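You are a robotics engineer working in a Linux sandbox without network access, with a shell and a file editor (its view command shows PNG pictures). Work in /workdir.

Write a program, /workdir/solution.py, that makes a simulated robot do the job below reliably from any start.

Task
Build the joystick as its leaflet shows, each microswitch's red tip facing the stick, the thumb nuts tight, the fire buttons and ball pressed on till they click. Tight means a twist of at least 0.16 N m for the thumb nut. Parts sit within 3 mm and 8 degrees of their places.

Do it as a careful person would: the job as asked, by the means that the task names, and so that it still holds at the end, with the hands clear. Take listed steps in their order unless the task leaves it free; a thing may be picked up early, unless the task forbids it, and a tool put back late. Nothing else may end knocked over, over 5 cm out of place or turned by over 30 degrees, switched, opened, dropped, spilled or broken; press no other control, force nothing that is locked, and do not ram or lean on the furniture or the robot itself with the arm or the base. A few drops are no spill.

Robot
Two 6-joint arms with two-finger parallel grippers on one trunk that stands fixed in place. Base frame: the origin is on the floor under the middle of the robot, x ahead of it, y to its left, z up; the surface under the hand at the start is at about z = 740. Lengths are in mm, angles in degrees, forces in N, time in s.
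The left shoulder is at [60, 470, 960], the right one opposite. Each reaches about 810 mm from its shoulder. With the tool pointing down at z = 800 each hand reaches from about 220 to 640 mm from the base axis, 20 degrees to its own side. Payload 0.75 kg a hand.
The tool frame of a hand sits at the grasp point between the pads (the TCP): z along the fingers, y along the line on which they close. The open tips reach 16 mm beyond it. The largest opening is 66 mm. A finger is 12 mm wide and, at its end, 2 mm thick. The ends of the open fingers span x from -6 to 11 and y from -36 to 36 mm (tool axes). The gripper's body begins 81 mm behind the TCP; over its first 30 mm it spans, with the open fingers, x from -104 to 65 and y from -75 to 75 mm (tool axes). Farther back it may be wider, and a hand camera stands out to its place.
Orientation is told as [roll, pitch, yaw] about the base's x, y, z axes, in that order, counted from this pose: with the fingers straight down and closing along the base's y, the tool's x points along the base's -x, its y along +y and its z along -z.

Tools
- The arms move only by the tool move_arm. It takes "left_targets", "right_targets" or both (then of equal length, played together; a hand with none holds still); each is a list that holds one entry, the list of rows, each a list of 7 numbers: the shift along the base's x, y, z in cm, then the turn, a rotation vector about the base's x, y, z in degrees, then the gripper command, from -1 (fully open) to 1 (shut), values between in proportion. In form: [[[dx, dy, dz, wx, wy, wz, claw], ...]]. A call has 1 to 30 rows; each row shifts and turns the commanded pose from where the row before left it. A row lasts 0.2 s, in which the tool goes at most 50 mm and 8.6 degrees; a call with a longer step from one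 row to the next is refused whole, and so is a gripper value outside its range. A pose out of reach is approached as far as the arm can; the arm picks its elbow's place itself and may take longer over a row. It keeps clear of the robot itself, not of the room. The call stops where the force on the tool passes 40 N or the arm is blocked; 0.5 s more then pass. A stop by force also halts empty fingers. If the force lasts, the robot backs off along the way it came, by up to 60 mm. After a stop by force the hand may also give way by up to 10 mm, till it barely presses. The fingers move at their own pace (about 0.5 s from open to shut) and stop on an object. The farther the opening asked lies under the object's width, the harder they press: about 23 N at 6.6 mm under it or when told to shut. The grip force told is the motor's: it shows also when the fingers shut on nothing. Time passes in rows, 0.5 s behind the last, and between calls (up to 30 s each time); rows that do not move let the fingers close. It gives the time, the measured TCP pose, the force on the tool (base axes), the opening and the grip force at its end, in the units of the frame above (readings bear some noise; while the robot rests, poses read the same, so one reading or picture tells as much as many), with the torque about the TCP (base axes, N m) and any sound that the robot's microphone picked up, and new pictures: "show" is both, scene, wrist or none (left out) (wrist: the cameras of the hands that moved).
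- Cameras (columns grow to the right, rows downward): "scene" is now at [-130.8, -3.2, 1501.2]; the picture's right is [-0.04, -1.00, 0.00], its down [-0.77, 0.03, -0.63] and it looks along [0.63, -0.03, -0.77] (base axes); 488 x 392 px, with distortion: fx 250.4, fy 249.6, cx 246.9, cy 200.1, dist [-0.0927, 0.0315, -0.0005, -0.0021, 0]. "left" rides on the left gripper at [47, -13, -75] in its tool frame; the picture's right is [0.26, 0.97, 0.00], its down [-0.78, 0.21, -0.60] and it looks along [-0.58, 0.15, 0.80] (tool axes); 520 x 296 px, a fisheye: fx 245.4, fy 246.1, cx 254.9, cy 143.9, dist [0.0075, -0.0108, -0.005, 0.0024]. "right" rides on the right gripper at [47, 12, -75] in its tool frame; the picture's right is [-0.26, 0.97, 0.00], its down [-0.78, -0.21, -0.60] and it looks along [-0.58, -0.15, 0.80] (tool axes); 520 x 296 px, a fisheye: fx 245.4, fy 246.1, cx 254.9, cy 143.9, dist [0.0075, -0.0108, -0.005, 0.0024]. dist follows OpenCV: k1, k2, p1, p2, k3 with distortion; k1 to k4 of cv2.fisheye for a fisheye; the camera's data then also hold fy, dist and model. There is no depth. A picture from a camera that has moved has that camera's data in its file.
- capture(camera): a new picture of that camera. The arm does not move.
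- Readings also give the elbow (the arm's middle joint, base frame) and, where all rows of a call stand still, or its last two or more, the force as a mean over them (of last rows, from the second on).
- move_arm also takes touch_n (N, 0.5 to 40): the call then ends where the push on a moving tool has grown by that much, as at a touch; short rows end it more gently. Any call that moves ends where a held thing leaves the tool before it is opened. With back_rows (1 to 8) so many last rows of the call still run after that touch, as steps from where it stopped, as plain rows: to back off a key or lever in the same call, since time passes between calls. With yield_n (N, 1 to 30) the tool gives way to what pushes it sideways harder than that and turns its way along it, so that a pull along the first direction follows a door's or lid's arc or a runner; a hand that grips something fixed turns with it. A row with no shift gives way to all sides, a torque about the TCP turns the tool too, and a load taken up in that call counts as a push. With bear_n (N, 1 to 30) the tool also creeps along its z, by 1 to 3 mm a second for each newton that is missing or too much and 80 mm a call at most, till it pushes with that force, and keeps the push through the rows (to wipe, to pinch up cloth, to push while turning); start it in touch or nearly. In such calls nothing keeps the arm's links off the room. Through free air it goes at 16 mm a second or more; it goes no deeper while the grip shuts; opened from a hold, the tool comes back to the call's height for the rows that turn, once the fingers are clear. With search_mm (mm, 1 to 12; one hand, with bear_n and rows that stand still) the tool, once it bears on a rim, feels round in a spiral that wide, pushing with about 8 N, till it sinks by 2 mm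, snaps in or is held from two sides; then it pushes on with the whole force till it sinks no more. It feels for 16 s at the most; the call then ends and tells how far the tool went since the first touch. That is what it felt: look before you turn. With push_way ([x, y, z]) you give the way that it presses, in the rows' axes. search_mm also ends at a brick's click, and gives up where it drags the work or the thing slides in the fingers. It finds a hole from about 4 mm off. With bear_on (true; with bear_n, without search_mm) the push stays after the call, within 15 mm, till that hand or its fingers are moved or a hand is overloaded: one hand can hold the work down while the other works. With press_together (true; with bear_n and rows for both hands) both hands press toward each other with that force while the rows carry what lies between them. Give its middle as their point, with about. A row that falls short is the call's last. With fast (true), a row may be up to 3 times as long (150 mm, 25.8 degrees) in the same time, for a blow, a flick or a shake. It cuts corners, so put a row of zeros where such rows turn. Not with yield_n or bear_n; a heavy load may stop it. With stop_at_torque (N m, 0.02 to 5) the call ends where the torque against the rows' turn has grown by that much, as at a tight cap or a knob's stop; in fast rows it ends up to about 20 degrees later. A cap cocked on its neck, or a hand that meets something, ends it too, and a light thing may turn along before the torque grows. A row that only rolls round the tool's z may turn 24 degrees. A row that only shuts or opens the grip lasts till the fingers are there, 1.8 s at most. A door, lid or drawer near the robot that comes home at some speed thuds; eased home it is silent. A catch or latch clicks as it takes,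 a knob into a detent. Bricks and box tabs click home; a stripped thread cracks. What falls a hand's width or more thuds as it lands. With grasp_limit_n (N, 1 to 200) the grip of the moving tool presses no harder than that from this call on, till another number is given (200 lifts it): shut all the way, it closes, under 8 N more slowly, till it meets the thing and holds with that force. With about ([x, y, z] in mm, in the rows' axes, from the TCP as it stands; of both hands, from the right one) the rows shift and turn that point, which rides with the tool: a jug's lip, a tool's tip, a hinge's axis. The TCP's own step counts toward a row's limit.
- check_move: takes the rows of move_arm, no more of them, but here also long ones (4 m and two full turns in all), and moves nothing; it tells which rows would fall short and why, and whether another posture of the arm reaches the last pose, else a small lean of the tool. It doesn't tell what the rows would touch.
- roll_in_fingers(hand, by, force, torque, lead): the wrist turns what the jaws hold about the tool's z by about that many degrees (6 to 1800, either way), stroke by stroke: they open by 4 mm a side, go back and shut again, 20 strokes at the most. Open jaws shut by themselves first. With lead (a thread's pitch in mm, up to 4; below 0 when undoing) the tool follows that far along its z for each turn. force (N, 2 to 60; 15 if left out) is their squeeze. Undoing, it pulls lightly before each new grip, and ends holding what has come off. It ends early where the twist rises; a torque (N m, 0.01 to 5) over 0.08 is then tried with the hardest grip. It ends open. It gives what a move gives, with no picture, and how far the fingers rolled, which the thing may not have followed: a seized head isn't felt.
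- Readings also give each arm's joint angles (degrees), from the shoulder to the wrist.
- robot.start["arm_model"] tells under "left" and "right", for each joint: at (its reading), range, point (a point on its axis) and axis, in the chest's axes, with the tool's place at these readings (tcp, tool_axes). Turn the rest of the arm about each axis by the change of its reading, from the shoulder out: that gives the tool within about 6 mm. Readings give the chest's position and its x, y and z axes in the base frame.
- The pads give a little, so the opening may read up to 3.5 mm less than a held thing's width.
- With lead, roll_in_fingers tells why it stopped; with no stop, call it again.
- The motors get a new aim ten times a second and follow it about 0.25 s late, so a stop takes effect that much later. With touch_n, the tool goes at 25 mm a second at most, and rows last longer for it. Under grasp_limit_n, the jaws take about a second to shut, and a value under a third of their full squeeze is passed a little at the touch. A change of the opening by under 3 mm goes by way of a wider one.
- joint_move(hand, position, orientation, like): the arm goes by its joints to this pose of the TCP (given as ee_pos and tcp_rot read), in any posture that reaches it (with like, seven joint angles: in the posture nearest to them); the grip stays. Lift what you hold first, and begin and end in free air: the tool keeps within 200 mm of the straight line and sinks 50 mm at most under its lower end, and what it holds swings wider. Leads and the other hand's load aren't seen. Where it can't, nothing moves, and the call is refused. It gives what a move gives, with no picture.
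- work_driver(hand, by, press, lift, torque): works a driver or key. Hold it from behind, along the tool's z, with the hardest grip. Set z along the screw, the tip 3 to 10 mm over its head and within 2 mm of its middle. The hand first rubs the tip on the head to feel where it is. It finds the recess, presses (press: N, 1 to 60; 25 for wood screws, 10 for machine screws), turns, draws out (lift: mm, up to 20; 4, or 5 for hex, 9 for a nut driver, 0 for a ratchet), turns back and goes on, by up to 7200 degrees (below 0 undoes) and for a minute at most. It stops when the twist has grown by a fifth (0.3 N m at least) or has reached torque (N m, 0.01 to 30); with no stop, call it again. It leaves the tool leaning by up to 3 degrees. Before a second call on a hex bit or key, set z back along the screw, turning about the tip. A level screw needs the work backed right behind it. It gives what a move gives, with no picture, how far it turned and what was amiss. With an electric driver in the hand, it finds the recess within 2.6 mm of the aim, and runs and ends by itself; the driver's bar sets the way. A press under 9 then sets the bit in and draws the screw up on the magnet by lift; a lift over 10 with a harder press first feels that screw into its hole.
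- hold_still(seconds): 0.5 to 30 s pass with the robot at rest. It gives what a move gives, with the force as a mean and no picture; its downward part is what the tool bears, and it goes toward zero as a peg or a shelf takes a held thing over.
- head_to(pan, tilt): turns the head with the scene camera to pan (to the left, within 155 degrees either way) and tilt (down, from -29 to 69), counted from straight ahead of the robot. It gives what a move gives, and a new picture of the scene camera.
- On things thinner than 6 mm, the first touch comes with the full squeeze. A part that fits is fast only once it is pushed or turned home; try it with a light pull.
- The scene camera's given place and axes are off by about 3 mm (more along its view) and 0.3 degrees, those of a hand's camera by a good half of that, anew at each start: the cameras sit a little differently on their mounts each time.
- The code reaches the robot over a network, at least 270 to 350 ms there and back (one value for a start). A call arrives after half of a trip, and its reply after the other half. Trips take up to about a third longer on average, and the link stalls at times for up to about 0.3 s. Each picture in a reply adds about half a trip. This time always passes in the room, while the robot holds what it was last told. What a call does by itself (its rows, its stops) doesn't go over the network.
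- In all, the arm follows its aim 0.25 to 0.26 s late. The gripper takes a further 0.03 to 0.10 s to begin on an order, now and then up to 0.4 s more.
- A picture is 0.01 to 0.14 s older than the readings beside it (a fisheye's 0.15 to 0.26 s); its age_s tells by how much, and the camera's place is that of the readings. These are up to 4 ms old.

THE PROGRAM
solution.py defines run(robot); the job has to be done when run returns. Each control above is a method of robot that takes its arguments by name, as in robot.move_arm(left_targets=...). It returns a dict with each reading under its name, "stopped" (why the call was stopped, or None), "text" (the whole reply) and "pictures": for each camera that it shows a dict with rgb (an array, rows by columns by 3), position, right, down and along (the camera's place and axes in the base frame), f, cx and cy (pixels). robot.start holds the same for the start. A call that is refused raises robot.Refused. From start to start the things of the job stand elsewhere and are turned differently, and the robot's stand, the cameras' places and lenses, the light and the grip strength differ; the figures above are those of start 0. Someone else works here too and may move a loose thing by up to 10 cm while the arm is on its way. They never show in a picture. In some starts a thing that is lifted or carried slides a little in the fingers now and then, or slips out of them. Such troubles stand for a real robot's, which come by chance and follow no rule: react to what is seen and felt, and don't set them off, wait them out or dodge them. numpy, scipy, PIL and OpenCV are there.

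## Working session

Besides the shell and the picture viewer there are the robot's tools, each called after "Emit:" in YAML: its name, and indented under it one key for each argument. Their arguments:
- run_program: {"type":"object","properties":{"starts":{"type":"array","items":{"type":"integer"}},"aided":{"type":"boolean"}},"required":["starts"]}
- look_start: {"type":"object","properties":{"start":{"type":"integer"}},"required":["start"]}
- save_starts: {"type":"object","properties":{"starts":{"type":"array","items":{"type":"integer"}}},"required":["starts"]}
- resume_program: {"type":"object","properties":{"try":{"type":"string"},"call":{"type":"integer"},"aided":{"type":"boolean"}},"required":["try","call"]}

Start 0 reads:
time_s: 0.0
left_ee_pos: [345.6, 236.1, 1028.9]
left_tcp_rot: [0.4, 0.4, -0.1]
left_contact_force: [-0.3, 0.1, -0.4]
left_wrist_torque: [-0.05, -0.03, 0.0]
left_gripper_width: 66.3
left_grip_force: 0.0
left_joint angles: [39.4, 2.5, 0.0, 93.0, -0.1, 85.1, 39.3]
left_elbow: [113.6, 421.5, 1255.6]
right_ee_pos: [287.0, -41.5, 1060.1]
right_tcp_rot: [-0.8, 0.4, 0.0]
right_contact_force: [-0.3, 0.0, 0.9]
right_wrist_torque: [0.01, -0.01, 0.01]
right_gripper_width: 66.2
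right_grip_force: 0.0
right_joint angles: [62.1, 28.4, 0.0, 49.2, 0.1, 103.3, 62.0]
right_elbow: [150.4, -298.1, 1196.2]
chest position: [0.1, 0.0, 959.9]
chest axes: [[1.0, 0.0, 0.0], [0.0, 1.0, 0.0], [0.0, 0.0, 1.0]]
head pan, tilt: [-2.4, 50.7]
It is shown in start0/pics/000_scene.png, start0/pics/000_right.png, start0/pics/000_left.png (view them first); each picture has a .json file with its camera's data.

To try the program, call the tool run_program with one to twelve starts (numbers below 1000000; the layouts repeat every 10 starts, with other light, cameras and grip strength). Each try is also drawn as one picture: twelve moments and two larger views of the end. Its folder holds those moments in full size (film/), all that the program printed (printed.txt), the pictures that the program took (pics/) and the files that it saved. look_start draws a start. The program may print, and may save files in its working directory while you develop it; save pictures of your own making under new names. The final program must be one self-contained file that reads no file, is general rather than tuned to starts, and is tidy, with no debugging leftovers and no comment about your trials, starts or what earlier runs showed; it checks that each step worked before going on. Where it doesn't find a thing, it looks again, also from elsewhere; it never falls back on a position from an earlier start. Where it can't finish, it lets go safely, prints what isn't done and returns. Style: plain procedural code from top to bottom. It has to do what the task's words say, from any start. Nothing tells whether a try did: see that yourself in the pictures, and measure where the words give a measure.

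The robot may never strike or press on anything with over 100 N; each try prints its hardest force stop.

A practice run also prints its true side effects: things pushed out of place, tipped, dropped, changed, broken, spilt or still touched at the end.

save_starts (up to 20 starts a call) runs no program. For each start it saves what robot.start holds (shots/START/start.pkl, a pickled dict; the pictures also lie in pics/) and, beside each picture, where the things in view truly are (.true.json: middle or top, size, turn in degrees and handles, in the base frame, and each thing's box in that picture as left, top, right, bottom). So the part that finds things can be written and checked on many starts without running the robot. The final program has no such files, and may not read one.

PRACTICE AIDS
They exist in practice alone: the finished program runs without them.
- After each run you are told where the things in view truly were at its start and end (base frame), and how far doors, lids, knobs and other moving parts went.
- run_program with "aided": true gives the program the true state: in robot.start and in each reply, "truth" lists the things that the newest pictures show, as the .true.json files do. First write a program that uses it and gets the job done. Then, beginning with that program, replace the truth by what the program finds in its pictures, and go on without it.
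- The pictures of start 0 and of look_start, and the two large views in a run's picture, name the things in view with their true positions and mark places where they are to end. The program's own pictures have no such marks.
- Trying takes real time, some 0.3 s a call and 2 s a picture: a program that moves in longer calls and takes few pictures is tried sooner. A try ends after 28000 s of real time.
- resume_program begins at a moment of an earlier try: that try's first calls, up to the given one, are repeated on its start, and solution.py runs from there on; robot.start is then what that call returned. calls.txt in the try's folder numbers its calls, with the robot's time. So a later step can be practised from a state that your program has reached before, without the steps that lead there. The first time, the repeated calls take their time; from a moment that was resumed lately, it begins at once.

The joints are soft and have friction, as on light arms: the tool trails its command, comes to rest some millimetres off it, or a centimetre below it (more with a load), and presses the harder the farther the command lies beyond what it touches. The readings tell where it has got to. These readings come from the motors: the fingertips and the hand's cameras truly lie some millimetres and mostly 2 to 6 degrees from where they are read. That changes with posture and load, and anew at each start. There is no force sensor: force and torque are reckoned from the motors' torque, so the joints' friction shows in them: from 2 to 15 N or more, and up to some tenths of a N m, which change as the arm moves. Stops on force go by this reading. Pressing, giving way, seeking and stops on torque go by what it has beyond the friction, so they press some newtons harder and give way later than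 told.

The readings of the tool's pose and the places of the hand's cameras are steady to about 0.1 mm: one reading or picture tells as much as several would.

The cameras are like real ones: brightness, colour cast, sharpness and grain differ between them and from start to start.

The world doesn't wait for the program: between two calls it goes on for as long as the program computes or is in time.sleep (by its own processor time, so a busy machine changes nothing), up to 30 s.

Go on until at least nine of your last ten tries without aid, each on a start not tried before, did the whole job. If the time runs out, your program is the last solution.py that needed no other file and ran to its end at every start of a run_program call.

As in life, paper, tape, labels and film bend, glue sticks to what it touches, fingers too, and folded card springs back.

```bash
cd /workdir; ls -laR . | head -50; cat start0/pics/*.json; nproc; free -g; python3 -c "import cv2, scipy, numpy; print(cv2.__version__, scipy.__version__, numpy.__version__)"
```

```text
.:
total 16
drwxr-xr-x  4 agent agent 4096 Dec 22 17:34 .
drwxr-xr-x 22 root  root  4096 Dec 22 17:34 ..
drwxr-xr-x  2 agent agent 4096 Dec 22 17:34 pics
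drwxr-xr-x  3 agent agent 4096 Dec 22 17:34 start0

./pics:
total 8
drwxr-xr-x 2 agent agent 4096 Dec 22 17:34 .
drwxr-xr-x 4 agent agent 4096 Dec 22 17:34 ..

./start0:
total 12
drwxr-xr-x 3 agent agent 4096 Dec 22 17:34 .
drwxr-xr-x 4 agent agent 4096 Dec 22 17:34 ..
drwxr-xr-x 2 agent agent 4096 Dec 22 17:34 pics

./start0/pics:
total 676
drwxr-xr-x 2 agent agent   4096 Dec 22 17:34 .
drwxr-xr-x 3 agent agent   4096 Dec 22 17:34 ..
-rw-r--r-- 1 agent agent    272 Jan  1  1970 000_left.json
-rw-r--r-- 1 agent agent 222309 Jan  1  1970 000_left.png
-rw-r--r-- 1 agent agent    273 Jan  1  1970 000_right.json
-rw-r--r-- 1 agent agent 203215 Jan  1  1970 000_right.png
-rw-r--r-- 1 agent agent    277 Jan  1  1970 000_scene.json
-rw-r--r-- 1 agent agent 240480 Jan  1  1970 000_scene.png
{"position": [299.2, 222.4, 1104.6], "right": [-0.2533, 0.9674, 0.0086], "down": [0.7797, 0.1989, 0.5938], "along": [0.5727, 0.1571, -0.8045], "f": 245.4, "cx": 254.9, "cy": 143.9, "fy": 246.1, "dist": [0.0075, -0.0108, -0.005, 0.0024], "model": "fisheye", "age_s": 0.159}{"position": [241.1, -28.6, 1135.5], "right": [0.2576, 0.9661, -0.0155], "down": [0.7796, -0.1984, 0.594], "along": [0.5708, -0.1651, -0.8044], "f": 245.4, "cx": 254.9, "cy": 143.9, "fy": 246.1, "dist": [0.0075, -0.0108, -0.005, 0.0024], "model": "fisheye", "age_s": 0.176}{"position": [-130.8, -3.2, 1501.2], "right": [-0.0415, -0.9991, 0.0], "down": [-0.7734, 0.0321, -0.6331], "along": [0.6325, -0.0263, -0.7741], "f": 250.4, "cx": 246.9, "cy": 200.1, "fy": 249.6, "dist": [-0.0927, 0.0315, -0.0005, -0.0021, 0], "model": "radial", "age_s": 0.028}2
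               total        used        free      shared  buff/cache   available
Mem:               3           0           3           0           0           3
Swap:              0           0           0
4.12.0 1.16.1 2.3.5
```

View /workdir/start0/pics/000_scene.png

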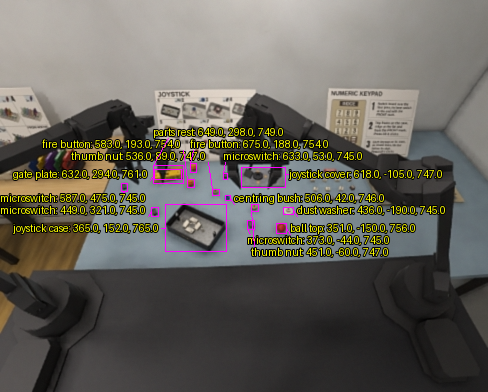

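View /workdir/start0/pics/000_right.png

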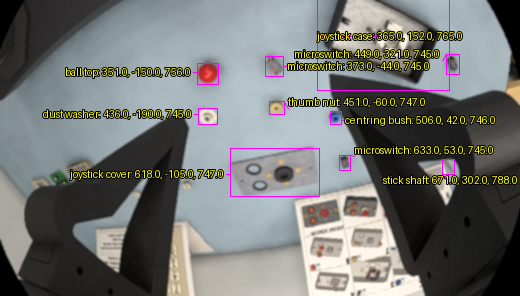

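View /workdir/start0/pics/000_left.png

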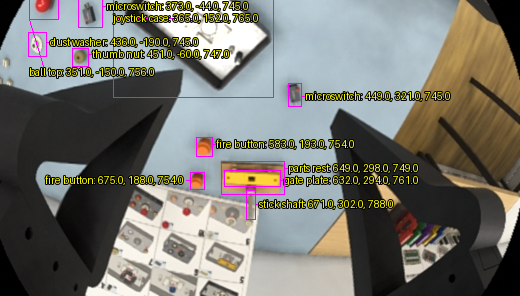

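Emit:
save_starts:
  starts: [0,1,2,3,4,5,6,7,8,9]

```text
shots/0: start.pkl, pics/000_scene.true.json, pics/000_right.true.json, pics/000_left.true.json
shots/1: start.pkl, pics/000_scene.true.json, pics/000_right.true.json, pics/000_left.true.json
shots/2: start.pkl, pics/000_scene.true.json, pics/000_right.true.json, pics/000_left.true.json
shots/3: start.pkl, pics/000_scene.true.json, pics/000_right.true.json, pics/000_left.true.json
shots/4: start.pkl, pics/000_scene.true.json, pics/000_right.true.json, pics/000_left.true.json
shots/5: start.pkl, pics/000_scene.true.json, pics/000_right.true.json, pics/000_left.true.json
shots/6: start.pkl, pics/000_scene.true.json, pics/000_right.true.json, pics/000_left.true.json
shots/7: start.pkl, pics/000_scene.true.json, pics/000_right.true.json, pics/000_left.true.json
shots/8: start.pkl, pics/000_scene.true.json, pics/000_right.true.json, pics/000_left.true.json
shots/9: start.pkl, pics/000_scene.true.json, pics/000_right.true.json, pics/000_left.true.json
```

Emit:
look_start:
  start: 1

```text
time_s: 0.0
left_ee_pos: [371.1, 192.7, 996.6]
left_tcp_rot: [0.5, 0.5, 0.0]
left_contact_force: [0.2, -0.3, 0.5]
left_wrist_torque: [-0.03, -0.01, 0.03]
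left_gripper_width: 66.0
left_grip_force: 0.1
left_joint angles: [41.7, 12.4, 0.0, 86.0, 0.0, 82.3, 41.6]
left_elbow: [151.9, 390.2, 1243.9]
right_ee_pos: [328.9, -132.5, 1052.9]
right_tcp_rot: [-0.4, 0.4, 0.2]
right_contact_force: [-0.7, 0.8, 0.0]
right_wrist_torque: [-0.01, 0.0, 0.04]
right_gripper_width: 66.1
right_grip_force: 0.0
right_joint angles: [51.4, 14.8, 0.0, 71.8, 0.1, 94.0, 51.2]
right_elbow: [140.7, -362.7, 1232.7]
chest position: [0.2, -0.0, 960.0]
chest axes: [[1.0, 0.0004, 0.0], [-0.0004, 1.0, 0.0], [0.0, 0.0, 1.0]]
head pan, tilt: [-3.1, 60.4]
pictures: runs/002_start1/pics/000_scene.png, runs/002_start1/pics/000_right.png, runs/002_start1/pics/000_left.png
```

```bash
cd /workdir; cat shots/0/pics/000_scene.true.json; echo; python3 -c "
import pickle
d=pickle.load(open('shots/0/start.pkl','rb'))
for k,v in d.items():
    if k!='pictures': print(k, v)
for k,v in d['pictures'].items():
    print(k, {a:(b if a!='rgb' else b.shape) for a,b in v.items()})
"; ls shots/0/pics
```

```text
{"time_s": 0.0, "things": [{"name": "joystick case", "centre": [365.0, 152.0, 765.0], "size": [184.0, 110.0, 51.0], "yaw": -120.0, "tilt": 0, "foot_top_z": [740.0, 791.0], "box": [165, 204, 226, 251]}, {"name": "centring bush", "centre": [506.0, 42.0, 746.0], "size": [20.0, 20.0, 12.0], "yaw": 173.0, "tilt": 0, "foot_top_z": [740.0, 752.0], "box": [225, 195, 230, 200]}, {"name": "microswitch", "centre": [373.0, -44.0, 745.0], "size": [18.0, 36.0, 10.0], "yaw": 110.0, "tilt": 0, "foot_top_z": [740.0, 750.0], "box": [247, 220, 254, 229]}, {"name": "microswitch", "centre": [449.0, 321.0, 745.0], "size": [18.0, 36.0, 10.0], "yaw": -61.0, "tilt": 0, "foot_top_z": [740.0, 750.0], "box": [151, 207, 158, 216]}, {"name": "microswitch", "centre": [587.0, 475.0, 745.0], "size": [18.0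, 36.0, 10.0], "yaw": -64.0, "tilt": 0, "foot_top_z": [740.0, 750.0], "box": [121, 183, 127, 191]}, {"name": "microswitch", "centre": [633.0, 53.0, 745.0], "size": [18.0, 36.0, 10.0], "yaw": -82.0, "tilt": 0, "foot_top_z": [740.0, 750.0], "box": [223, 173, 227, 179]}, {"name": "stick shaft", "centre": [671.0, 302.0, 788.0], "size": [18.0, 18.0, 80.0], "yaw": -79.0, "tilt": 0, "foot_top_z": [748.0, 828.0]}, {"name": "gate plate", "centre": [632.0, 294.0, 761.0], "size": [108.0, 30.0, 6.0], "yaw": -79.0, "tilt": 0, "foot_top_z": [758.0, 764.0], "box": [154, 169, 181, 179]}, {"name": "joystick cover", "centre": [618.0, -105.0, 747.0], "size": [184.0, 110.0, 14.0], "yaw": -92.0, "tilt": 0, "foot_top_z": [740.0, 754.0], "box": [241, 167, 285, 187]}, {"name": "dust washer", "centre": [436.0, -190.0, 745.0], "size": [36.0, 36.0, 11.0], "yaw": -69.0, "tilt": 0, "foot_top_z": [740.0, 751.0], "box": [283, 207, 293, 214]}, {"name": "thumb nut", "centre": [536.0, 89.0, 747.0], "size": [24.0, 24.0, 15.0], "yaw": 77.0, "tilt": 0, "foot_top_z": [740.0, 755.0], "box": [212, 189, 219, 195]}, {"name": "fire button", "centre": [675.0, 188.0, 754.0], "size": [29.0, 29.0, 29.0], "yaw": -32.0, "tilt": 0, "foot_top_z": [740.0, 769.0], "box": [190, 163, 196, 172]}, {"name": "thumb nut", "centre": [451.0, -60.0, 747.0], "size": [24.0, 24.0, 15.0], "yaw": 41.0, "tilt": 0, "foot_top_z": [740.0, 755.0], "box": [251, 204, 258, 211]}, {"name": "fire button", "centre": [583.0, 193.0, 754.0], "size": [29.0, 29.0, 29.0], "yaw": 83.0, "tilt": 0, "foot_top_z": [740.0, 769.0], "box": [187, 179, 194, 187]}, {"name": "ball top", "centre": [351.0, -150.0, 756.0], "size": [35.0, 35.0, 32.0], "yaw": 14.0, "tilt": 0, "foot_top_z": [740.0, 772.0], "box": [276, 223, 286, 233]}, {"name": "parts rest", "centre": [649.0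, 298.0, 749.0], "size": [124.0, 80.0, 19.0], "yaw": -79.0, "tilt": 0, "foot_top_z": [740.0, 759.0], "box": [153, 165, 183, 183]}]}
stopped None
text time_s: 0.0
left_ee_pos: [345.6, 236.1, 1028.9]
left_tcp_rot: [0.4, 0.4, -0.1]
left_contact_force: [-0.3, 0.1, -0.4]
left_wrist_torque: [-0.05, -0.03, 0.0]
left_gripper_width: 66.3
left_grip_force: 0.0
left_joint angles: [39.4, 2.5, 0.0, 93.0, -0.1, 85.1, 39.3]
left_elbow: [113.6, 421.5, 1255.6]
right_ee_pos: [287.0, -41.5, 1060.1]
right_tcp_rot: [-0.8, 0.4, 0.0]
right_contact_force: [-0.3, 0.0, 0.9]
right_wrist_torque: [0.01, -0.01, 0.01]
right_gripper_width: 66.2
right_grip_force: 0.0
right_joint angles: [62.1, 28.4, 0.0, 49.2, 0.1, 103.3, 62.0]
right_elbow: [150.4, -298.1, 1196.2]
chest position: [0.1, 0.0, 959.9]
chest axes: [[1.0, 0.0, 0.0], [0.0, 1.0, 0.0], [0.0, 0.0, 1.0]]
head pan, tilt: [-2.4, 50.7]
time_s 0.0
left_ee_pos [345.6, 236.1, 1028.9]
left_tcp_rot [0.4, 0.4, -0.1]
left_contact_force [-0.3, 0.1, -0.4]
left_wrist_torque [-0.05, -0.03, 0.0]
left_gripper_width 66.3
left_grip_force 0.0
left_joint angles [39.4, 2.5, 0.0, 93.0, -0.1, 85.1, 39.3]
left_elbow [113.6, 421.5, 1255.6]
right_ee_pos [287.0, -41.5, 1060.1]
right_tcp_rot [-0.8, 0.4, 0.0]
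right_contact_force [-0.3, 0.0, 0.9]
right_wrist_torque [0.01, -0.01, 0.01]
right_gripper_width 66.2
right_grip_force 0.0
right_joint angles [62.1, 28.4, 0.0, 49.2, 0.1, 103.3, 62.0]
right_elbow [150.4, -298.1, 1196.2]
chest position [0.1, 0.0, 959.9]
chest axes [[1.0, 0.0, 0.0], [0.0, 1.0, 0.0], [0.0, 0.0, 1.0]]
head pan, tilt [-2.4, 50.7]
arm_model {'left': {'at': [39.36, 2.5, 0.0, 92.97, -0.07, 85.11, 39.27], 'range': [[-175.0, 175.0], [-104.0, 70.0], [0.0, 0.0], [2.0, 178.0], [-175.0, 175.0], [-105.0, 126.0], [-175.0, 175.0]], 'point': [[60.0, 470.0, -48.0], [60.0, 470.0, 0.0], [60.0, 470.0, 0.0], [116.1, 424.0, 297.1], [270.1, 297.7, 278.0], [347.0, 234.5, 268.5], [346.3, 235.3, 163.8]], 'axis': [[0.0, 0.0, -1.0], [0.6342, 0.7731, 0.0], [0.0, 0.0, 0.0], [0.6342, 0.7731, 0.0], [-0.7696, 0.6314, 0.0954], [0.6343, 0.7731, 0.0013], [0.0071, -0.0075, 0.9999]], 'slides': [False, False, False, False, False, False, False], 'tcp': [345.7, 236.0, 68.8], 'tool_axes': [[-1.0, 0.0009, 0.0063], [0.0009, 1.0, 0.0075], [-0.0063, 0.0075, -1.0]]}, 'right': {'at': [62.06, 28.42, 0.0, 49.2, 0.06, 103.31, 62.01], 'range': [[-175.0, 175.0], [-104.0, 70.0], [0.0, 0.0], [2.0, 178.0], [-175.0, 175.0], [-105.0, 126.0], [-175.0, 175.0]], 'point': [[60.0, -470.0, -48.1], [60.0, -470.0, 0.0], [60.0, -470.0, 0.0], [151.4, -297.6, 235.5], [243.0, -125.0, 278.4], [288.7, -38.7, 299.8], [287.8, -40.2, 195.1]], 'axis': [[0.0, 0.0, 1.0], [-0.8834, 0.4685, 0.0], [0.0, 0.0, 0.0], [-0.8834, 0.4685, 0.0], [0.4576, 0.8629, 0.2144], [-0.8835, 0.4683, 0.001], [-0.0084, -0.0138, -0.9999]], 'slides': [False, False, False, False, False, False, False], 'tcp': [287.1, -41.5, 100.1], 'tool_axes': [[-1.0, -0.0002, 0.0077], [-0.0003, 0.9999, -0.0138], [-0.0076, -0.0138, -0.9999]]}}
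scene {'position': array([-130.8,   -3.2, 1501.2]), 'right': array([-0.0415, -0.9991,  0.    ]), 'down': array([-0.7734,  0.0321, -0.6331]), 'along': array([ 0.6325, -0.0263, -0.7741]), 'f': 250.4, 'cx': 246.9, 'cy': 200.1, 'fy': 249.6, 'dist': array([-0.0927,  0.0315, -0.0005, -0.0021,  0.    ]), 'model': 'radial', 'age_s': 0.028, 'rgb': (392, 488, 3)}
right {'position': array([ 241.1,  -28.6, 1135.5]), 'right': array([ 0.2576,  0.9661, -0.0155]), 'down': array([ 0.7796, -0.1984,  0.594 ]), 'along': array([ 0.5708, -0.1651, -0.8044]), 'f': 245.4, 'cx': 254.9, 'cy': 143.9, 'fy': 246.1, 'dist': array([ 0.0075, -0.0108, -0.005 ,  0.0024]), 'model': 'fisheye', 'age_s': 0.176, 'rgb': (296, 520, 3)}
left {'position': array([ 299.2,  222.4, 1104.6]), 'right': array([-0.2533,  0.9674,  0.0086]), 'down': array([0.7797, 0.1989, 0.5938]), 'along': array([ 0.5727,  0.1571, -0.8045]), 'f': 245.4, 'cx': 254.9, 'cy': 143.9, 'fy': 246.1, 'dist': array([ 0.0075, -0.0108, -0.005 ,  0.0024]), 'model': 'fisheye', 'age_s': 0.159, 'rgb': (296, 520, 3)}
000_left.json
000_left.png
000_left.true.json
000_right.json
000_right.png
000_right.true.json
000_scene.json
000_scene.png
000_scene.true.json
```

```bash
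cd /workdir; mkdir -p tmp; python3 -c "
import cv2,numpy as np
ims=[cv2.resize(cv2.imread(f'shots/{i}/pics/000_scene.png')[70:290,60:440],None,fx=2.2,fy=2.2,interpolation=cv2.INTER_CUBIC) for i in range(10)]
cv2.imwrite('tmp/a.png',np.vstack([np.hstack(ims[0:2]),np.hstack(ims[2:4]),np.hstack(ims[4:6])]))
cv2.imwrite('tmp/b.png',np.vstack([np.hstack(ims[6:8]),np.hstack(ims[8:10])]))
"
python3 - <<'E'
import json
for i in range(10):
    seen={}
    for c in ['scene','left','right']:
        for t in json.load(open(f'/workdir/shots/{i}/pics/000_{c}.true.json'))['things']:
            seen[(t['name'],tuple(t['centre']))]=t
    print('start',i, '; '.join(f"{k[0]} {int(k[1][0])},{int(k[1][1])} y{int(t['yaw'])}" for k,t in sorted(seen.items())))
E
```

```text
start 0 ball top 351,-150 y14; centring bush 506,42 y173; dust washer 436,-190 y-69; fire button 583,193 y83; fire button 675,188 y-32; gate plate 632,294 y-79; joystick case 365,152 y-120; joystick cover 618,-105 y-92; microswitch 373,-44 y110; microswitch 449,321 y-61; microswitch 587,475 y-64; microswitch 633,53 y-82; parts rest 649,298 y-79; stick shaft 671,302 y-79; thumb nut 451,-60 y41; thumb nut 536,89 y77
start 1 ball top 298,-218 y115; centring bush 639,96 y145; dust washer 378,-208 y-57; fire button 389,77 y179; fire button 461,-44 y121; gate plate 643,221 y-91; joystick case 567,-64 y-91; joystick cover 627,-324 y83; microswitch 377,292 y54; microswitch 463,126 y128; microswitch 492,202 y-105; microswitch 593,326 y-151; parts rest 661,220 y-91; stick shaft 683,220 y-91; thumb nut 444,-160 y15; thumb nut 461,-252 y-122
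start 2 ball top 356,-8 y53; centring bush 422,282 y36; dust washer 392,-240 y-163; eight keycap 480,-418 y-105; fire button 474,-257 y26; fire button 478,-317 y27; gate plate 609,248 y-83; joystick case 560,75 y23; joystick cover 627,-195 y-87; microswitch 352,242 y157; microswitch 387,92 y-117; microswitch 407,156 y-99; microswitch 461,333 y-172; stick shaft 648,252 y-83; thumb nut 475,-145 y-168; thumb nut 519,-49 y-155
start 3 ball top 362,-205 y-72; centring bush 587,78 y170; dust washer 519,36 y33; fire button 447,-415 y-102; fire button 516,-48 y130; gate plate 500,174 y-65; joystick case 364,-24 y123; joystick cover 653,-160 y-88; microswitch 377,155 y82; microswitch 401,231 y-179; microswitch 475,304 y56; microswitch 702,300 y24; parts rest 516,181 y-65; stick shaft 536,191 y-65; thumb nut 578,-335 y5; thumb nut 666,-326 y146
start 4 ball top 416,-87 y-75; card holder 700,595 y-90; centring bush 334,83 y-176; dust washer 677,-187 y-141; fire button 493,-294 y4; fire button 519,-214 y140; gate plate 535,135 y-69; joystick case 549,-72 y-112; joystick cover 607,-359 y79; memory card 700,558 y-90; microswitch 403,2 y9; microswitch 427,150 y68; microswitch 507,259 y102; stick shaft 572,149 y-69; thumb nut 408,-408 y142; thumb nut 431,67 y138
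start 5 ball top 319,-51 y-117; centring bush 356,251 y-17; dust washer 337,-181 y148; fire button 578,84 y176; fire button 585,24 y-156; gate plate 613,302 y-108; joystick case 475,161 y92; joystick cover 599,-120 y-86; microswitch 361,62 y153; microswitch 441,431 y-75; microswitch 457,309 y46; microswitch 615,162 y-38; parts rest 630,297 y-108; stick shaft 651,290 y-108; thumb nut 390,-12 y-96; thumb nut 478,-10 y134
start 6 ball top 454,34 y158; centring bush 438,-89 y87; dust washer 406,-277 y-160; fire button 404,-147 y120; fire button 495,-446 y13; gate plate 627,125 y-93; joystick case 608,-92 y28; joystick cover 620,-360 y106; microswitch 367,-30 y55; microswitch 428,270 y-77; microswitch 512,156 y-124; microswitch 561,100 y-73; parts rest 645,124 y-93; stick shaft 667,123 y-93; thumb nut 314,-347 y-160; thumb nut 499,-315 y-80
start 7 ball top 415,-146 y-162; centring bush 339,157 y-175; dust washer 466,-83 y61; eight keycap 480,-318 y-105; fire button 354,-220 y50; fire button 512,41 y50; gate plate 617,337 y-93; joystick case 577,145 y173; joystick cover 622,-100 y-88; microswitch 340,358 y-131; microswitch 415,303 y86; microswitch 474,262 y101; microswitch 487,415 y-98; stick shaft 657,336 y-93; thumb nut 495,-237 y53; thumb nut 567,26 y-58
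start 8 ball top 469,-141 y-98; centring bush 591,205 y50; dust washer 449,-224 y-133; eight keycap 480,-318 y-105; fire button 375,26 y135; fire button 403,-129 y141; gate plate 607,324 y-56; joystick case 430,142 y15; joystick cover 593,-184 y-92; microswitch 407,321 y-109; microswitch 419,514 y-97; microswitch 487,357 y-160; microswitch 646,222 y170; stick shaft 640,346 y-56; thumb nut 538,-27 y-54; thumb nut 582,107 y-131
start 9 ball top 432,-47 y38; centring bush 490,-101 y121; dust washer 497,-284 y177; eight keycap 480,-418 y-105; fire button 474,-171 y67; fire button 655,-53 y93; gate plate 544,213 y-80; joystick case 582,62 y179; joystick cover 604,-254 y-95; microswitch 360,101 y71; microswitch 410,271 y172; microswitch 439,380 y-98; microswitch 579,400 y115; stick shaft 583,220 y-80; thumb nut 297,-46 y-29; thumb nut 391,-287 y106
```

View /workdir/tmp/a.png

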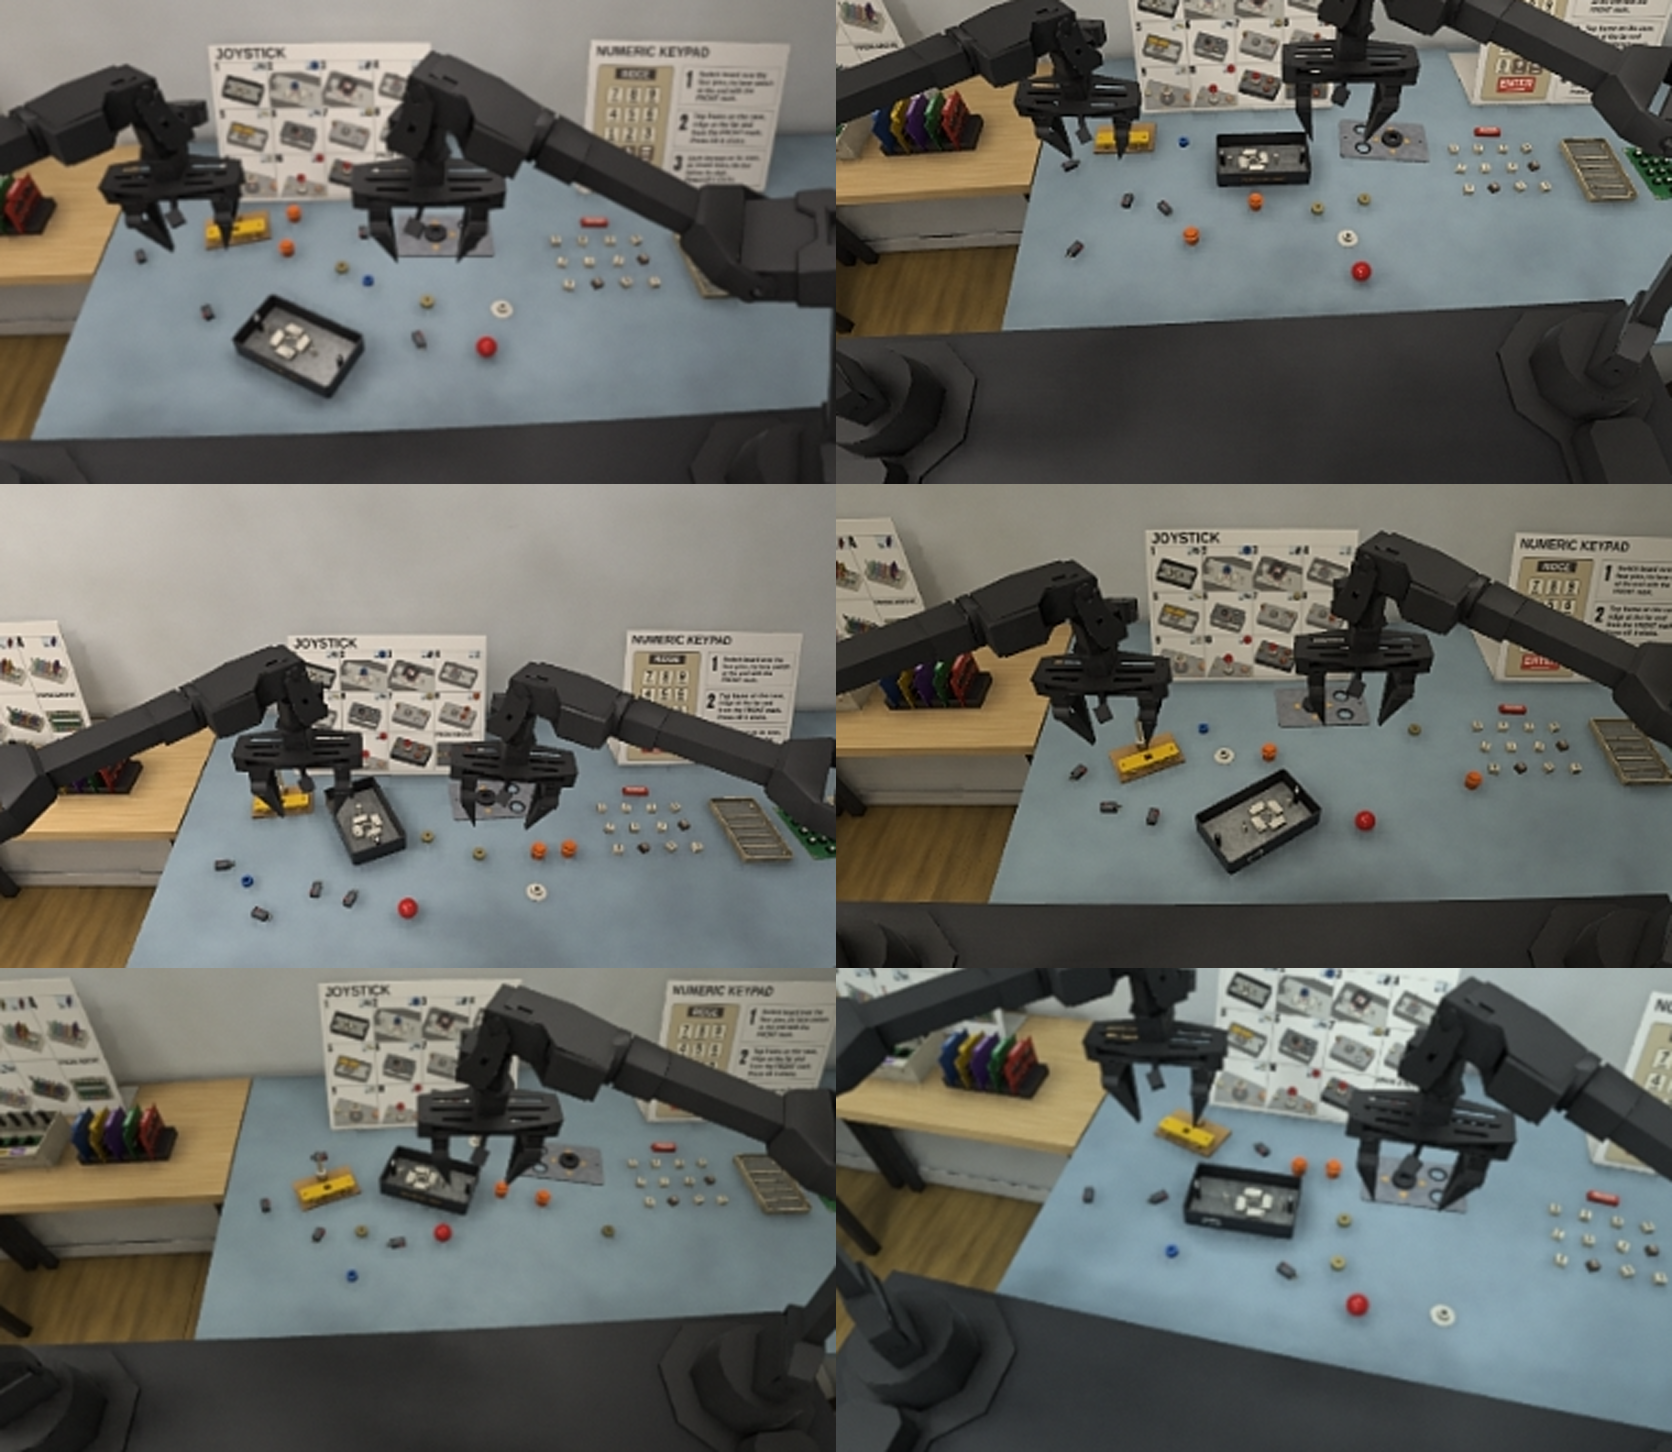

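View /workdir/tmp/b.png

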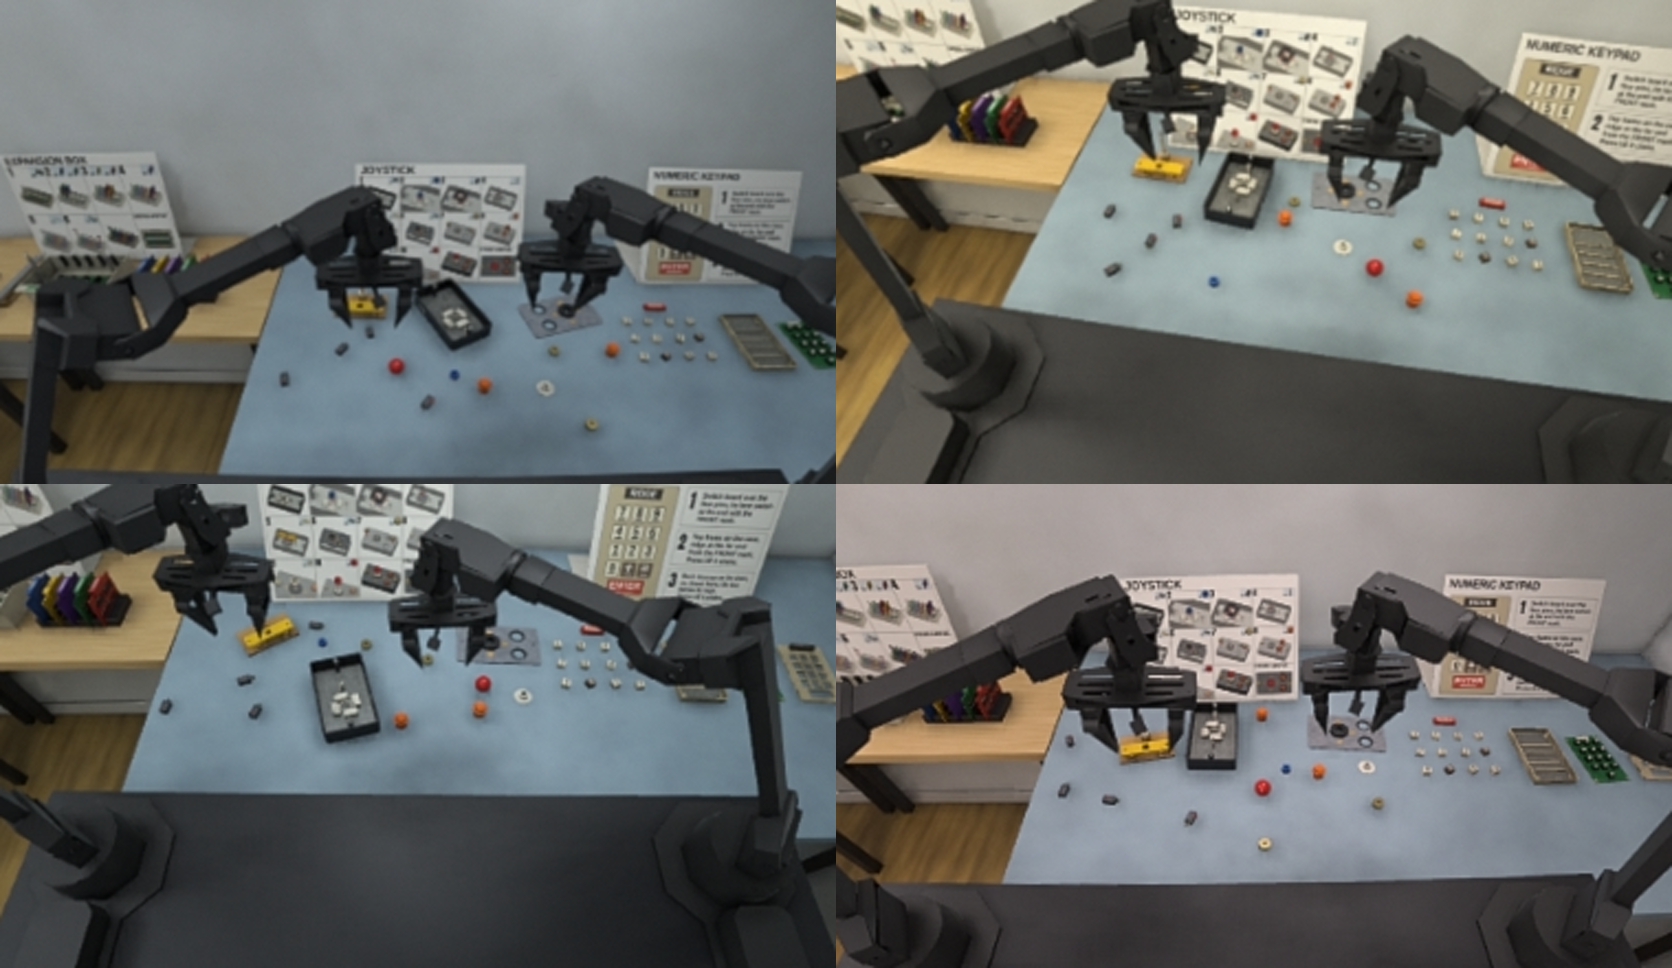

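```bash
cd /workdir; ls -R runs | head; python3 - <<'E'
import json
names=set()
for i in range(10):
    for c in ['scene','left','right']:
        for t in json.load(open(f'/workdir/shots/{i}/pics/000_{c}.true.json'))['things']:
            names.add((t['name'],tuple(t['size']),tuple(t['foot_top_z']),tuple(sorted(t.keys()))))
for n in sorted(names): print(n)
E
```

```text
runs:
002_start1

runs/002_start1:
pics

runs/002_start1/pics:
000_left.json
000_left.png
000_right.json
('ball top', (35.0, 35.0, 32.0), (740.0, 772.0), ('box', 'centre', 'foot_top_z', 'name', 'size', 'tilt', 'yaw'))
('ball top', (35.0, 35.0, 32.0), (740.0, 772.0), ('centre', 'foot_top_z', 'name', 'size', 'tilt', 'yaw'))
('card holder', (200.0, 90.0, 24.0), (740.0, 764.0), ('box', 'centre', 'foot_top_z', 'name', 'size', 'tilt', 'yaw'))
('card holder', (200.0, 90.0, 24.0), (740.0, 764.0), ('centre', 'foot_top_z', 'name', 'size', 'tilt', 'yaw'))
('centring bush', (20.0, 20.0, 12.0), (740.0, 752.0), ('box', 'centre', 'foot_top_z', 'name', 'size', 'tilt', 'yaw'))
('centring bush', (20.0, 20.0, 12.0), (740.0, 752.0), ('centre', 'foot_top_z', 'name', 'size', 'tilt', 'yaw'))
('dust washer', (36.0, 36.0, 11.0), (740.0, 751.0), ('box', 'centre', 'foot_top_z', 'name', 'size', 'tilt', 'yaw'))
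('dust washer', (36.0, 36.0, 11.0), (740.0, 751.0), ('centre', 'foot_top_z', 'name', 'size', 'tilt', 'yaw'))
('eight keycap', (18.0, 18.0, 12.0), (740.0, 752.0), ('box', 'centre', 'foot_top_z', 'name', 'size', 'tilt', 'yaw'))
('eight keycap', (18.0, 18.0, 12.0), (740.0, 752.0), ('centre', 'foot_top_z', 'name', 'size', 'tilt', 'yaw'))
('fire button', (29.0, 29.0, 29.0), (740.0, 769.0), ('box', 'centre', 'foot_top_z', 'name', 'size', 'tilt', 'yaw'))
('fire button', (29.0, 29.0, 29.0), (740.0, 769.0), ('centre', 'foot_top_z', 'name', 'size', 'tilt', 'yaw'))
('gate plate', (108.0, 30.0, 6.0), (758.0, 764.0), ('box', 'centre', 'foot_top_z', 'name', 'size', 'tilt', 'yaw'))
('gate plate', (108.0, 30.0, 6.0), (758.0, 764.0), ('centre', 'foot_top_z', 'name', 'size', 'tilt', 'yaw'))
('joystick case', (184.0, 110.0, 51.0), (740.0, 791.0), ('box', 'centre', 'foot_top_z', 'name', 'size', 'tilt', 'yaw'))
('joystick case', (184.0, 110.0, 51.0), (740.0, 791.0), ('centre', 'foot_top_z', 'name', 'size', 'tilt', 'yaw'))
('joystick cover', (184.0, 110.0, 14.0), (740.0, 754.0), ('box', 'centre', 'foot_top_z', 'name', 'size', 'tilt', 'yaw'))
('joystick cover', (184.0, 110.0, 14.0), (740.0, 754.0), ('centre', 'foot_top_z', 'name', 'size', 'tilt', 'yaw'))
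('memory card', (12.0, 110.0, 86.0), (745.0, 831.0), ('box', 'centre', 'foot_top_z', 'name', 'size', 'tilt', 'yaw'))
('memory card', (12.0, 110.0, 86.0), (745.0, 831.0), ('centre', 'foot_top_z', 'name', 'size', 'tilt', 'yaw'))
('microswitch', (18.0, 36.0, 10.0), (740.0, 750.0), ('box', 'centre', 'foot_top_z', 'name', 'size', 'tilt', 'yaw'))
('microswitch', (18.0, 36.0, 10.0), (740.0, 750.0), ('centre', 'foot_top_z', 'name', 'size', 'tilt', 'yaw'))
('parts rest', (124.0, 80.0, 19.0), (740.0, 759.0), ('box', 'centre', 'foot_top_z', 'name', 'size', 'tilt', 'yaw'))
('parts rest', (124.0, 80.0, 19.0), (740.0, 759.0), ('centre', 'foot_top_z', 'name', 'size', 'tilt', 'yaw'))
('stick shaft', (18.0, 18.0, 80.0), (748.0, 828.0), ('box', 'centre', 'foot_top_z', 'name', 'size', 'tilt', 'yaw'))
('stick shaft', (18.0, 18.0, 80.0), (748.0, 828.0), ('centre', 'foot_top_z', 'name', 'size', 'tilt', 'yaw'))
('thumb nut', (24.0, 24.0, 15.0), (740.0, 755.0), ('box', 'centre', 'foot_top_z', 'name', 'size', 'tilt', 'yaw'))
('thumb nut', (24.0, 24.0, 15.0), (740.0, 755.0), ('centre', 'foot_top_z', 'name', 'size', 'tilt', 'yaw'))
```

```bash
cd /workdir; cat > tmp/geo.py <<'E'
import numpy as np, cv2, json
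def load(path):
    d=json.load(open(path+'.json')); d['rgb']=cv2.imread(path+'.png')[:,:,::-1].copy()
    return d
def rays(p,uv):
    uv=np.asarray(uv,float).reshape(-1,1,2)
    K=np.array([[p['f'],0,p['cx']],[0,p['fy'],p['cy']],[0,0,1]])
    if p['model']=='fisheye': n=cv2.fisheye.undistortPoints(uv,K,np.array(p['dist'],float))
    else: n=cv2.undistortPoints(uv,K,np.array(p['dist'],float))
    n=n.reshape(-1,2)
    return n[:,:1]*np.array(p['right'])+n[:,1:]*np.array(p['down'])+np.array(p['along'])
def onplane(p,uv,z):
    r=rays(p,uv); o=np.array(p['position'])
    return o+r*((z-o[2])/r[:,2:])
E
python3 - <<'E'
import sys; sys.path.insert(0,'/workdir/tmp')
from geo import *
p=load('/workdir/shots/0/pics/000_scene')
print(onplane(p,[[160,161],[255,161],[113,160],[70,270],[440,252]],740))
r=rays(p,[[155,90],[256,89]]); o=np.array(p['position'])
for x in [760,800,840,880]: print(o+r*((x-o[0])/r[:,:1]))
E
cat > solution.py <<'E'
import numpy as np, cv2, pickle
from scipy.spatial.transform import Rotation as Rot
R0=np.diag([-1.,1,-1])
def run(robot):
    st=robot.start
    cmd={h:[np.array(st[h+'_ee_pos'],float),Rot.from_euler('xyz',st[h+'_tcp_rot'],degrees=True)] for h in ['left','right']}
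    def go(h,p,e,claw=-1,show='wrist'):
        p=np.array(p,float); R=Rot.from_euler('xyz',e,degrees=True)
        dp=p-cmd[h][0]; dr=(R*cmd[h][1].inv()).as_rotvec(degrees=True)
        n=int(max(np.linalg.norm(dp)/35,np.linalg.norm(dr)/7))+1
        rows=[list(dp/n/10)+list(dr/n)+[claw]]*n+[[0]*6+[claw]]*2
        r=robot.move_arm(**{h+'_targets':[rows]},show=show)
        cmd[h]=[p,R]
        print(h,p,e,'->',r[h+'_ee_pos'],r[h+'_tcp_rot'],r['stopped'],r[h+'_contact_force'])
        return r
    go('right',[300,-300,1050],[0,0,0])
    r=go('left',[560,150,980],[0,-30,0])
    print(r['text'])
    for z in [990,930,870]:
        for y in [250,130,10]:
            go('left',[690,y,z],[0,-35,-10])
    go('left',[500,150,980],[0,0,0])
    r=go('left',[365,152,950],[0,0,0])
    r=go('left',[365,152,860],[0,0,0])
    r=go('left',[365,152,860],[0,25,0])
    print(r['text'])
    print(r['truth'])
E
```

```text
[[ 738.53322195  357.20247844  740.        ]
 [ 718.26493473  -75.16699523  740.        ]
 [ 758.24066553  582.37975233  740.        ]
 [ 215.45739884  567.3945559   740.        ]
 [ 226.14561313 -699.12315657  740.        ]]
[[ 760.          295.72015076 1066.30200312]
 [ 760.          -74.22491814 1058.77805054]]
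[[ 800.          309.14269907 1046.77357937]
 [ 800.          -77.41418254 1038.9117753 ]]
[[ 840.          322.56524738 1027.24515562]
 [ 840.          -80.60344694 1019.04550007]]
[[ 880.          335.98779568 1007.71673187]
 [ 880.          -83.79271134  999.17922484]]
```

```bash
cd /workdir; python3 - <<'E'
s=open('solution.py').read()
s=s.replace("""    for z in [990,930,870]:
        for y in [250,130,10]:
            go('left',[690,y,z],[0,-35,-10])""","""    for x,z in [(740,1000),(710,930),(680,860)]:
        for y in [260,130,20]:
            go('left',[x,y,z],[0,-35,-10])""")
open('solution.py','w').write(s)
E
```

```text
(no output)
```

Emit:
run_program:
  starts: [0]
  aided: true

```text
start 0: the program ran to its end; ended at 34 s after 15 calls; force stops 0; side effects: none; picture: runs/003_start0/film.png
truly, at the start (base frame, mm): joystick case middle [365.0, 152.0, 765.0], turned -120.0 degrees; centring bush middle [506.0, 42.0, 746.0], turned 173.0 degrees; microswitch middle [373.0, -44.0, 745.0], turned 110.0 degrees; microswitch middle [449.0, 321.0, 745.0], turned -61.0 degrees; microswitch middle [587.0, 475.0, 745.0], turned -64.0 degrees; microswitch middle [633.0, 53.0, 745.0], turned -82.0 degrees; stick shaft middle [671.0, 302.0, 788.0], turned -79.0 degrees; gate plate middle [632.0, 294.0, 761.0], turned -79.0 degrees; joystick cover middle [618.0, -105.0, 747.0], turned -92.0 degrees; dust washer middle [436.0, -190.0, 745.0], turned -69.0 degrees; thumb nut middle [536.0, 89.0, 747.0], turned 77.0 degrees; fire button middle [675.0, 188.0, 754.0], turned -32.0 degrees; thumb nut middle [451.0, -60.0, 747.0], turned 41.0 degrees; fire button middle [583.0, 193.0, 754.0], turned 83.0 degrees; ball top middle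 [351.0, -150.0, 756.0], turned 14.0 degrees; parts rest middle [649.0, 298.0, 749.0], turned -79.0 degrees
truly, at the end (base frame, mm): joystick case middle [365.0, 152.0, 765.0], turned -120.0 degrees; centring bush middle [506.0, 42.0, 746.0], turned 173.0 degrees; microswitch middle [373.0, -44.0, 745.0], turned 110.0 degrees; microswitch middle [449.0, 321.0, 745.0], turned -61.0 degrees; microswitch middle [587.0, 475.0, 745.0], turned -64.0 degrees; microswitch middle [633.0, 53.0, 745.0], turned -82.0 degrees; stick shaft middle [671.0, 302.0, 788.0], turned -79.0 degrees; gate plate middle [632.0, 294.0, 761.0], turned -79.0 degrees; joystick cover middle [618.0, -105.0, 747.0], turned -92.0 degrees; dust washer middle [436.0, -190.0, 745.0], turned -69.0 degrees; thumb nut middle [536.0, 89.0, 747.0], turned 77.0 degrees; fire button middle [675.0, 188.0, 754.0], turned -32.0 degrees; thumb nut middle [451.0, -60.0, 747.0], turned 41.0 degrees; fire button middle [583.0, 193.0, 754.0], turned 83.0 degrees; ball top middle [351.0, -150.0, 756.0], turned 14.0 degrees; eight keycap middle [480.0, -318.0, 746.0], turned -105.0 degrees
 87.4, 34.9]
right_elbow: [56.1, -474.6, 1265.4]
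left joints allow a turn about the tool's z of: [190.0, -160.0]
chest position: [0.1, 0.0, 959.9]
chest axes: [[1.0, 0.0, 0.0], [0.0, 1.0, 0.0], [0.0, 0.0, 1.0]]
head pan, tilt: [-2.4, 50.7]
[{'name': 'joystick case', 'centre': [365.0, 152.0, 765.0], 'size': [184.0, 110.0, 51.0], 'yaw': -120.0, 'tilt': 0, 'foot_top_z': [740.0, 791.0]}, {'name': 'centring bush', 'centre': [506.0, 42.0, 746.0], 'size': [20.0, 20.0, 12.0], 'yaw': 173.0, 'tilt': 0, 'foot_top_z': [740.0, 752.0]}, {'name': 'microswitch', 'centre': [373.0, -44.0, 745.0], 'size': [18.0, 36.0, 10.0], 'yaw': 110.0, 'tilt': 0, 'foot_top_z': [740.0, 750.0]}, {'name': 'microswitch', 'centre': [449.0, 321.0, 745.0], 'size': [18.0, 36.0, 10.0], 'yaw': -61.0, 'tilt': 0, 'foot_top_z': [740.0, 750.0]}, {'name': 'microswitch', 'centre': [587.0, 475.0, 745.0], 'size': [18.0, 36.0, 10.0], 'yaw': -64.0, 'tilt': 0, 'foot_top_z': [740.0, 750.0]}, {'name': 'microswitch', 'centre': [633.0, 53.0, 745.0], 'size': [18.0, 36.0, 10.0], 'yaw': -82.0, 'tilt': 0, 'foot_top_z': [740.0, 750.0]}, {'name': 'stick shaft', 'centre': [671.0, 302.0, 788.0], 'size': [18.0, 18.0, 80.0], 'yaw': -79.0, 'tilt': 0, 'foot_top_z': [748.0, 828.0]}, {'name': 'gate plate', 'centre': [632.0, 294.0, 761.0], 'size': [108.0, 30.0, 6.0], 'yaw': -79.0, 'tilt': 0, 'foot_top_z': [758.0, 764.0]}, {'name': 'joystick cover', 'centre': [618.0, -105.0, 747.0], 'size': [184.0, 110.0, 14.0], 'yaw': -92.0, 'tilt': 0, 'foot_top_z': [740.0, 754.0]}, {'name': 'dust washer', 'centre': [436.0, -190.0, 745.0], 'size': [36.0, 36.0, 11.0], 'yaw': -69.0, 'tilt': 0, 'foot_top_z': [740.0, 751.0]}, {'name': 'thumb nut', 'centre': [536.0, 89.0, 747.0], 'size': [24.0, 24.0, 15.0], 'yaw': 77.0, 'tilt': 0, 'foot_top_z': [740.0, 755.0]}, {'name': 'fire button', 'centre': [675.0, 188.0, 754.0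], 'size': [29.0, 29.0, 29.0], 'yaw': -32.0, 'tilt': 0, 'foot_top_z': [740.0, 769.0]}, {'name': 'thumb nut', 'centre': [451.0, -60.0, 747.0], 'size': [24.0, 24.0, 15.0], 'yaw': 41.0, 'tilt': 0, 'foot_top_z': [740.0, 755.0]}, {'name': 'fire button', 'centre': [583.0, 193.0, 754.0], 'size': [29.0, 29.0, 29.0], 'yaw': 83.0, 'tilt': 0, 'foot_top_z': [740.0, 769.0]}, {'name': 'ball top', 'centre': [351.0, -150.0, 756.0], 'size': [35.0, 35.0, 32.0], 'yaw': 14.0, 'tilt': 0, 'foot_top_z': [740.0, 772.0]}, {'name': 'eight keycap', 'centre': [480.0, -318.0, 746.0], 'size': [18.0, 18.0, 12.0], 'yaw': -105.0, 'tilt': 0, 'foot_top_z': [740.0, 752.0]}]
```

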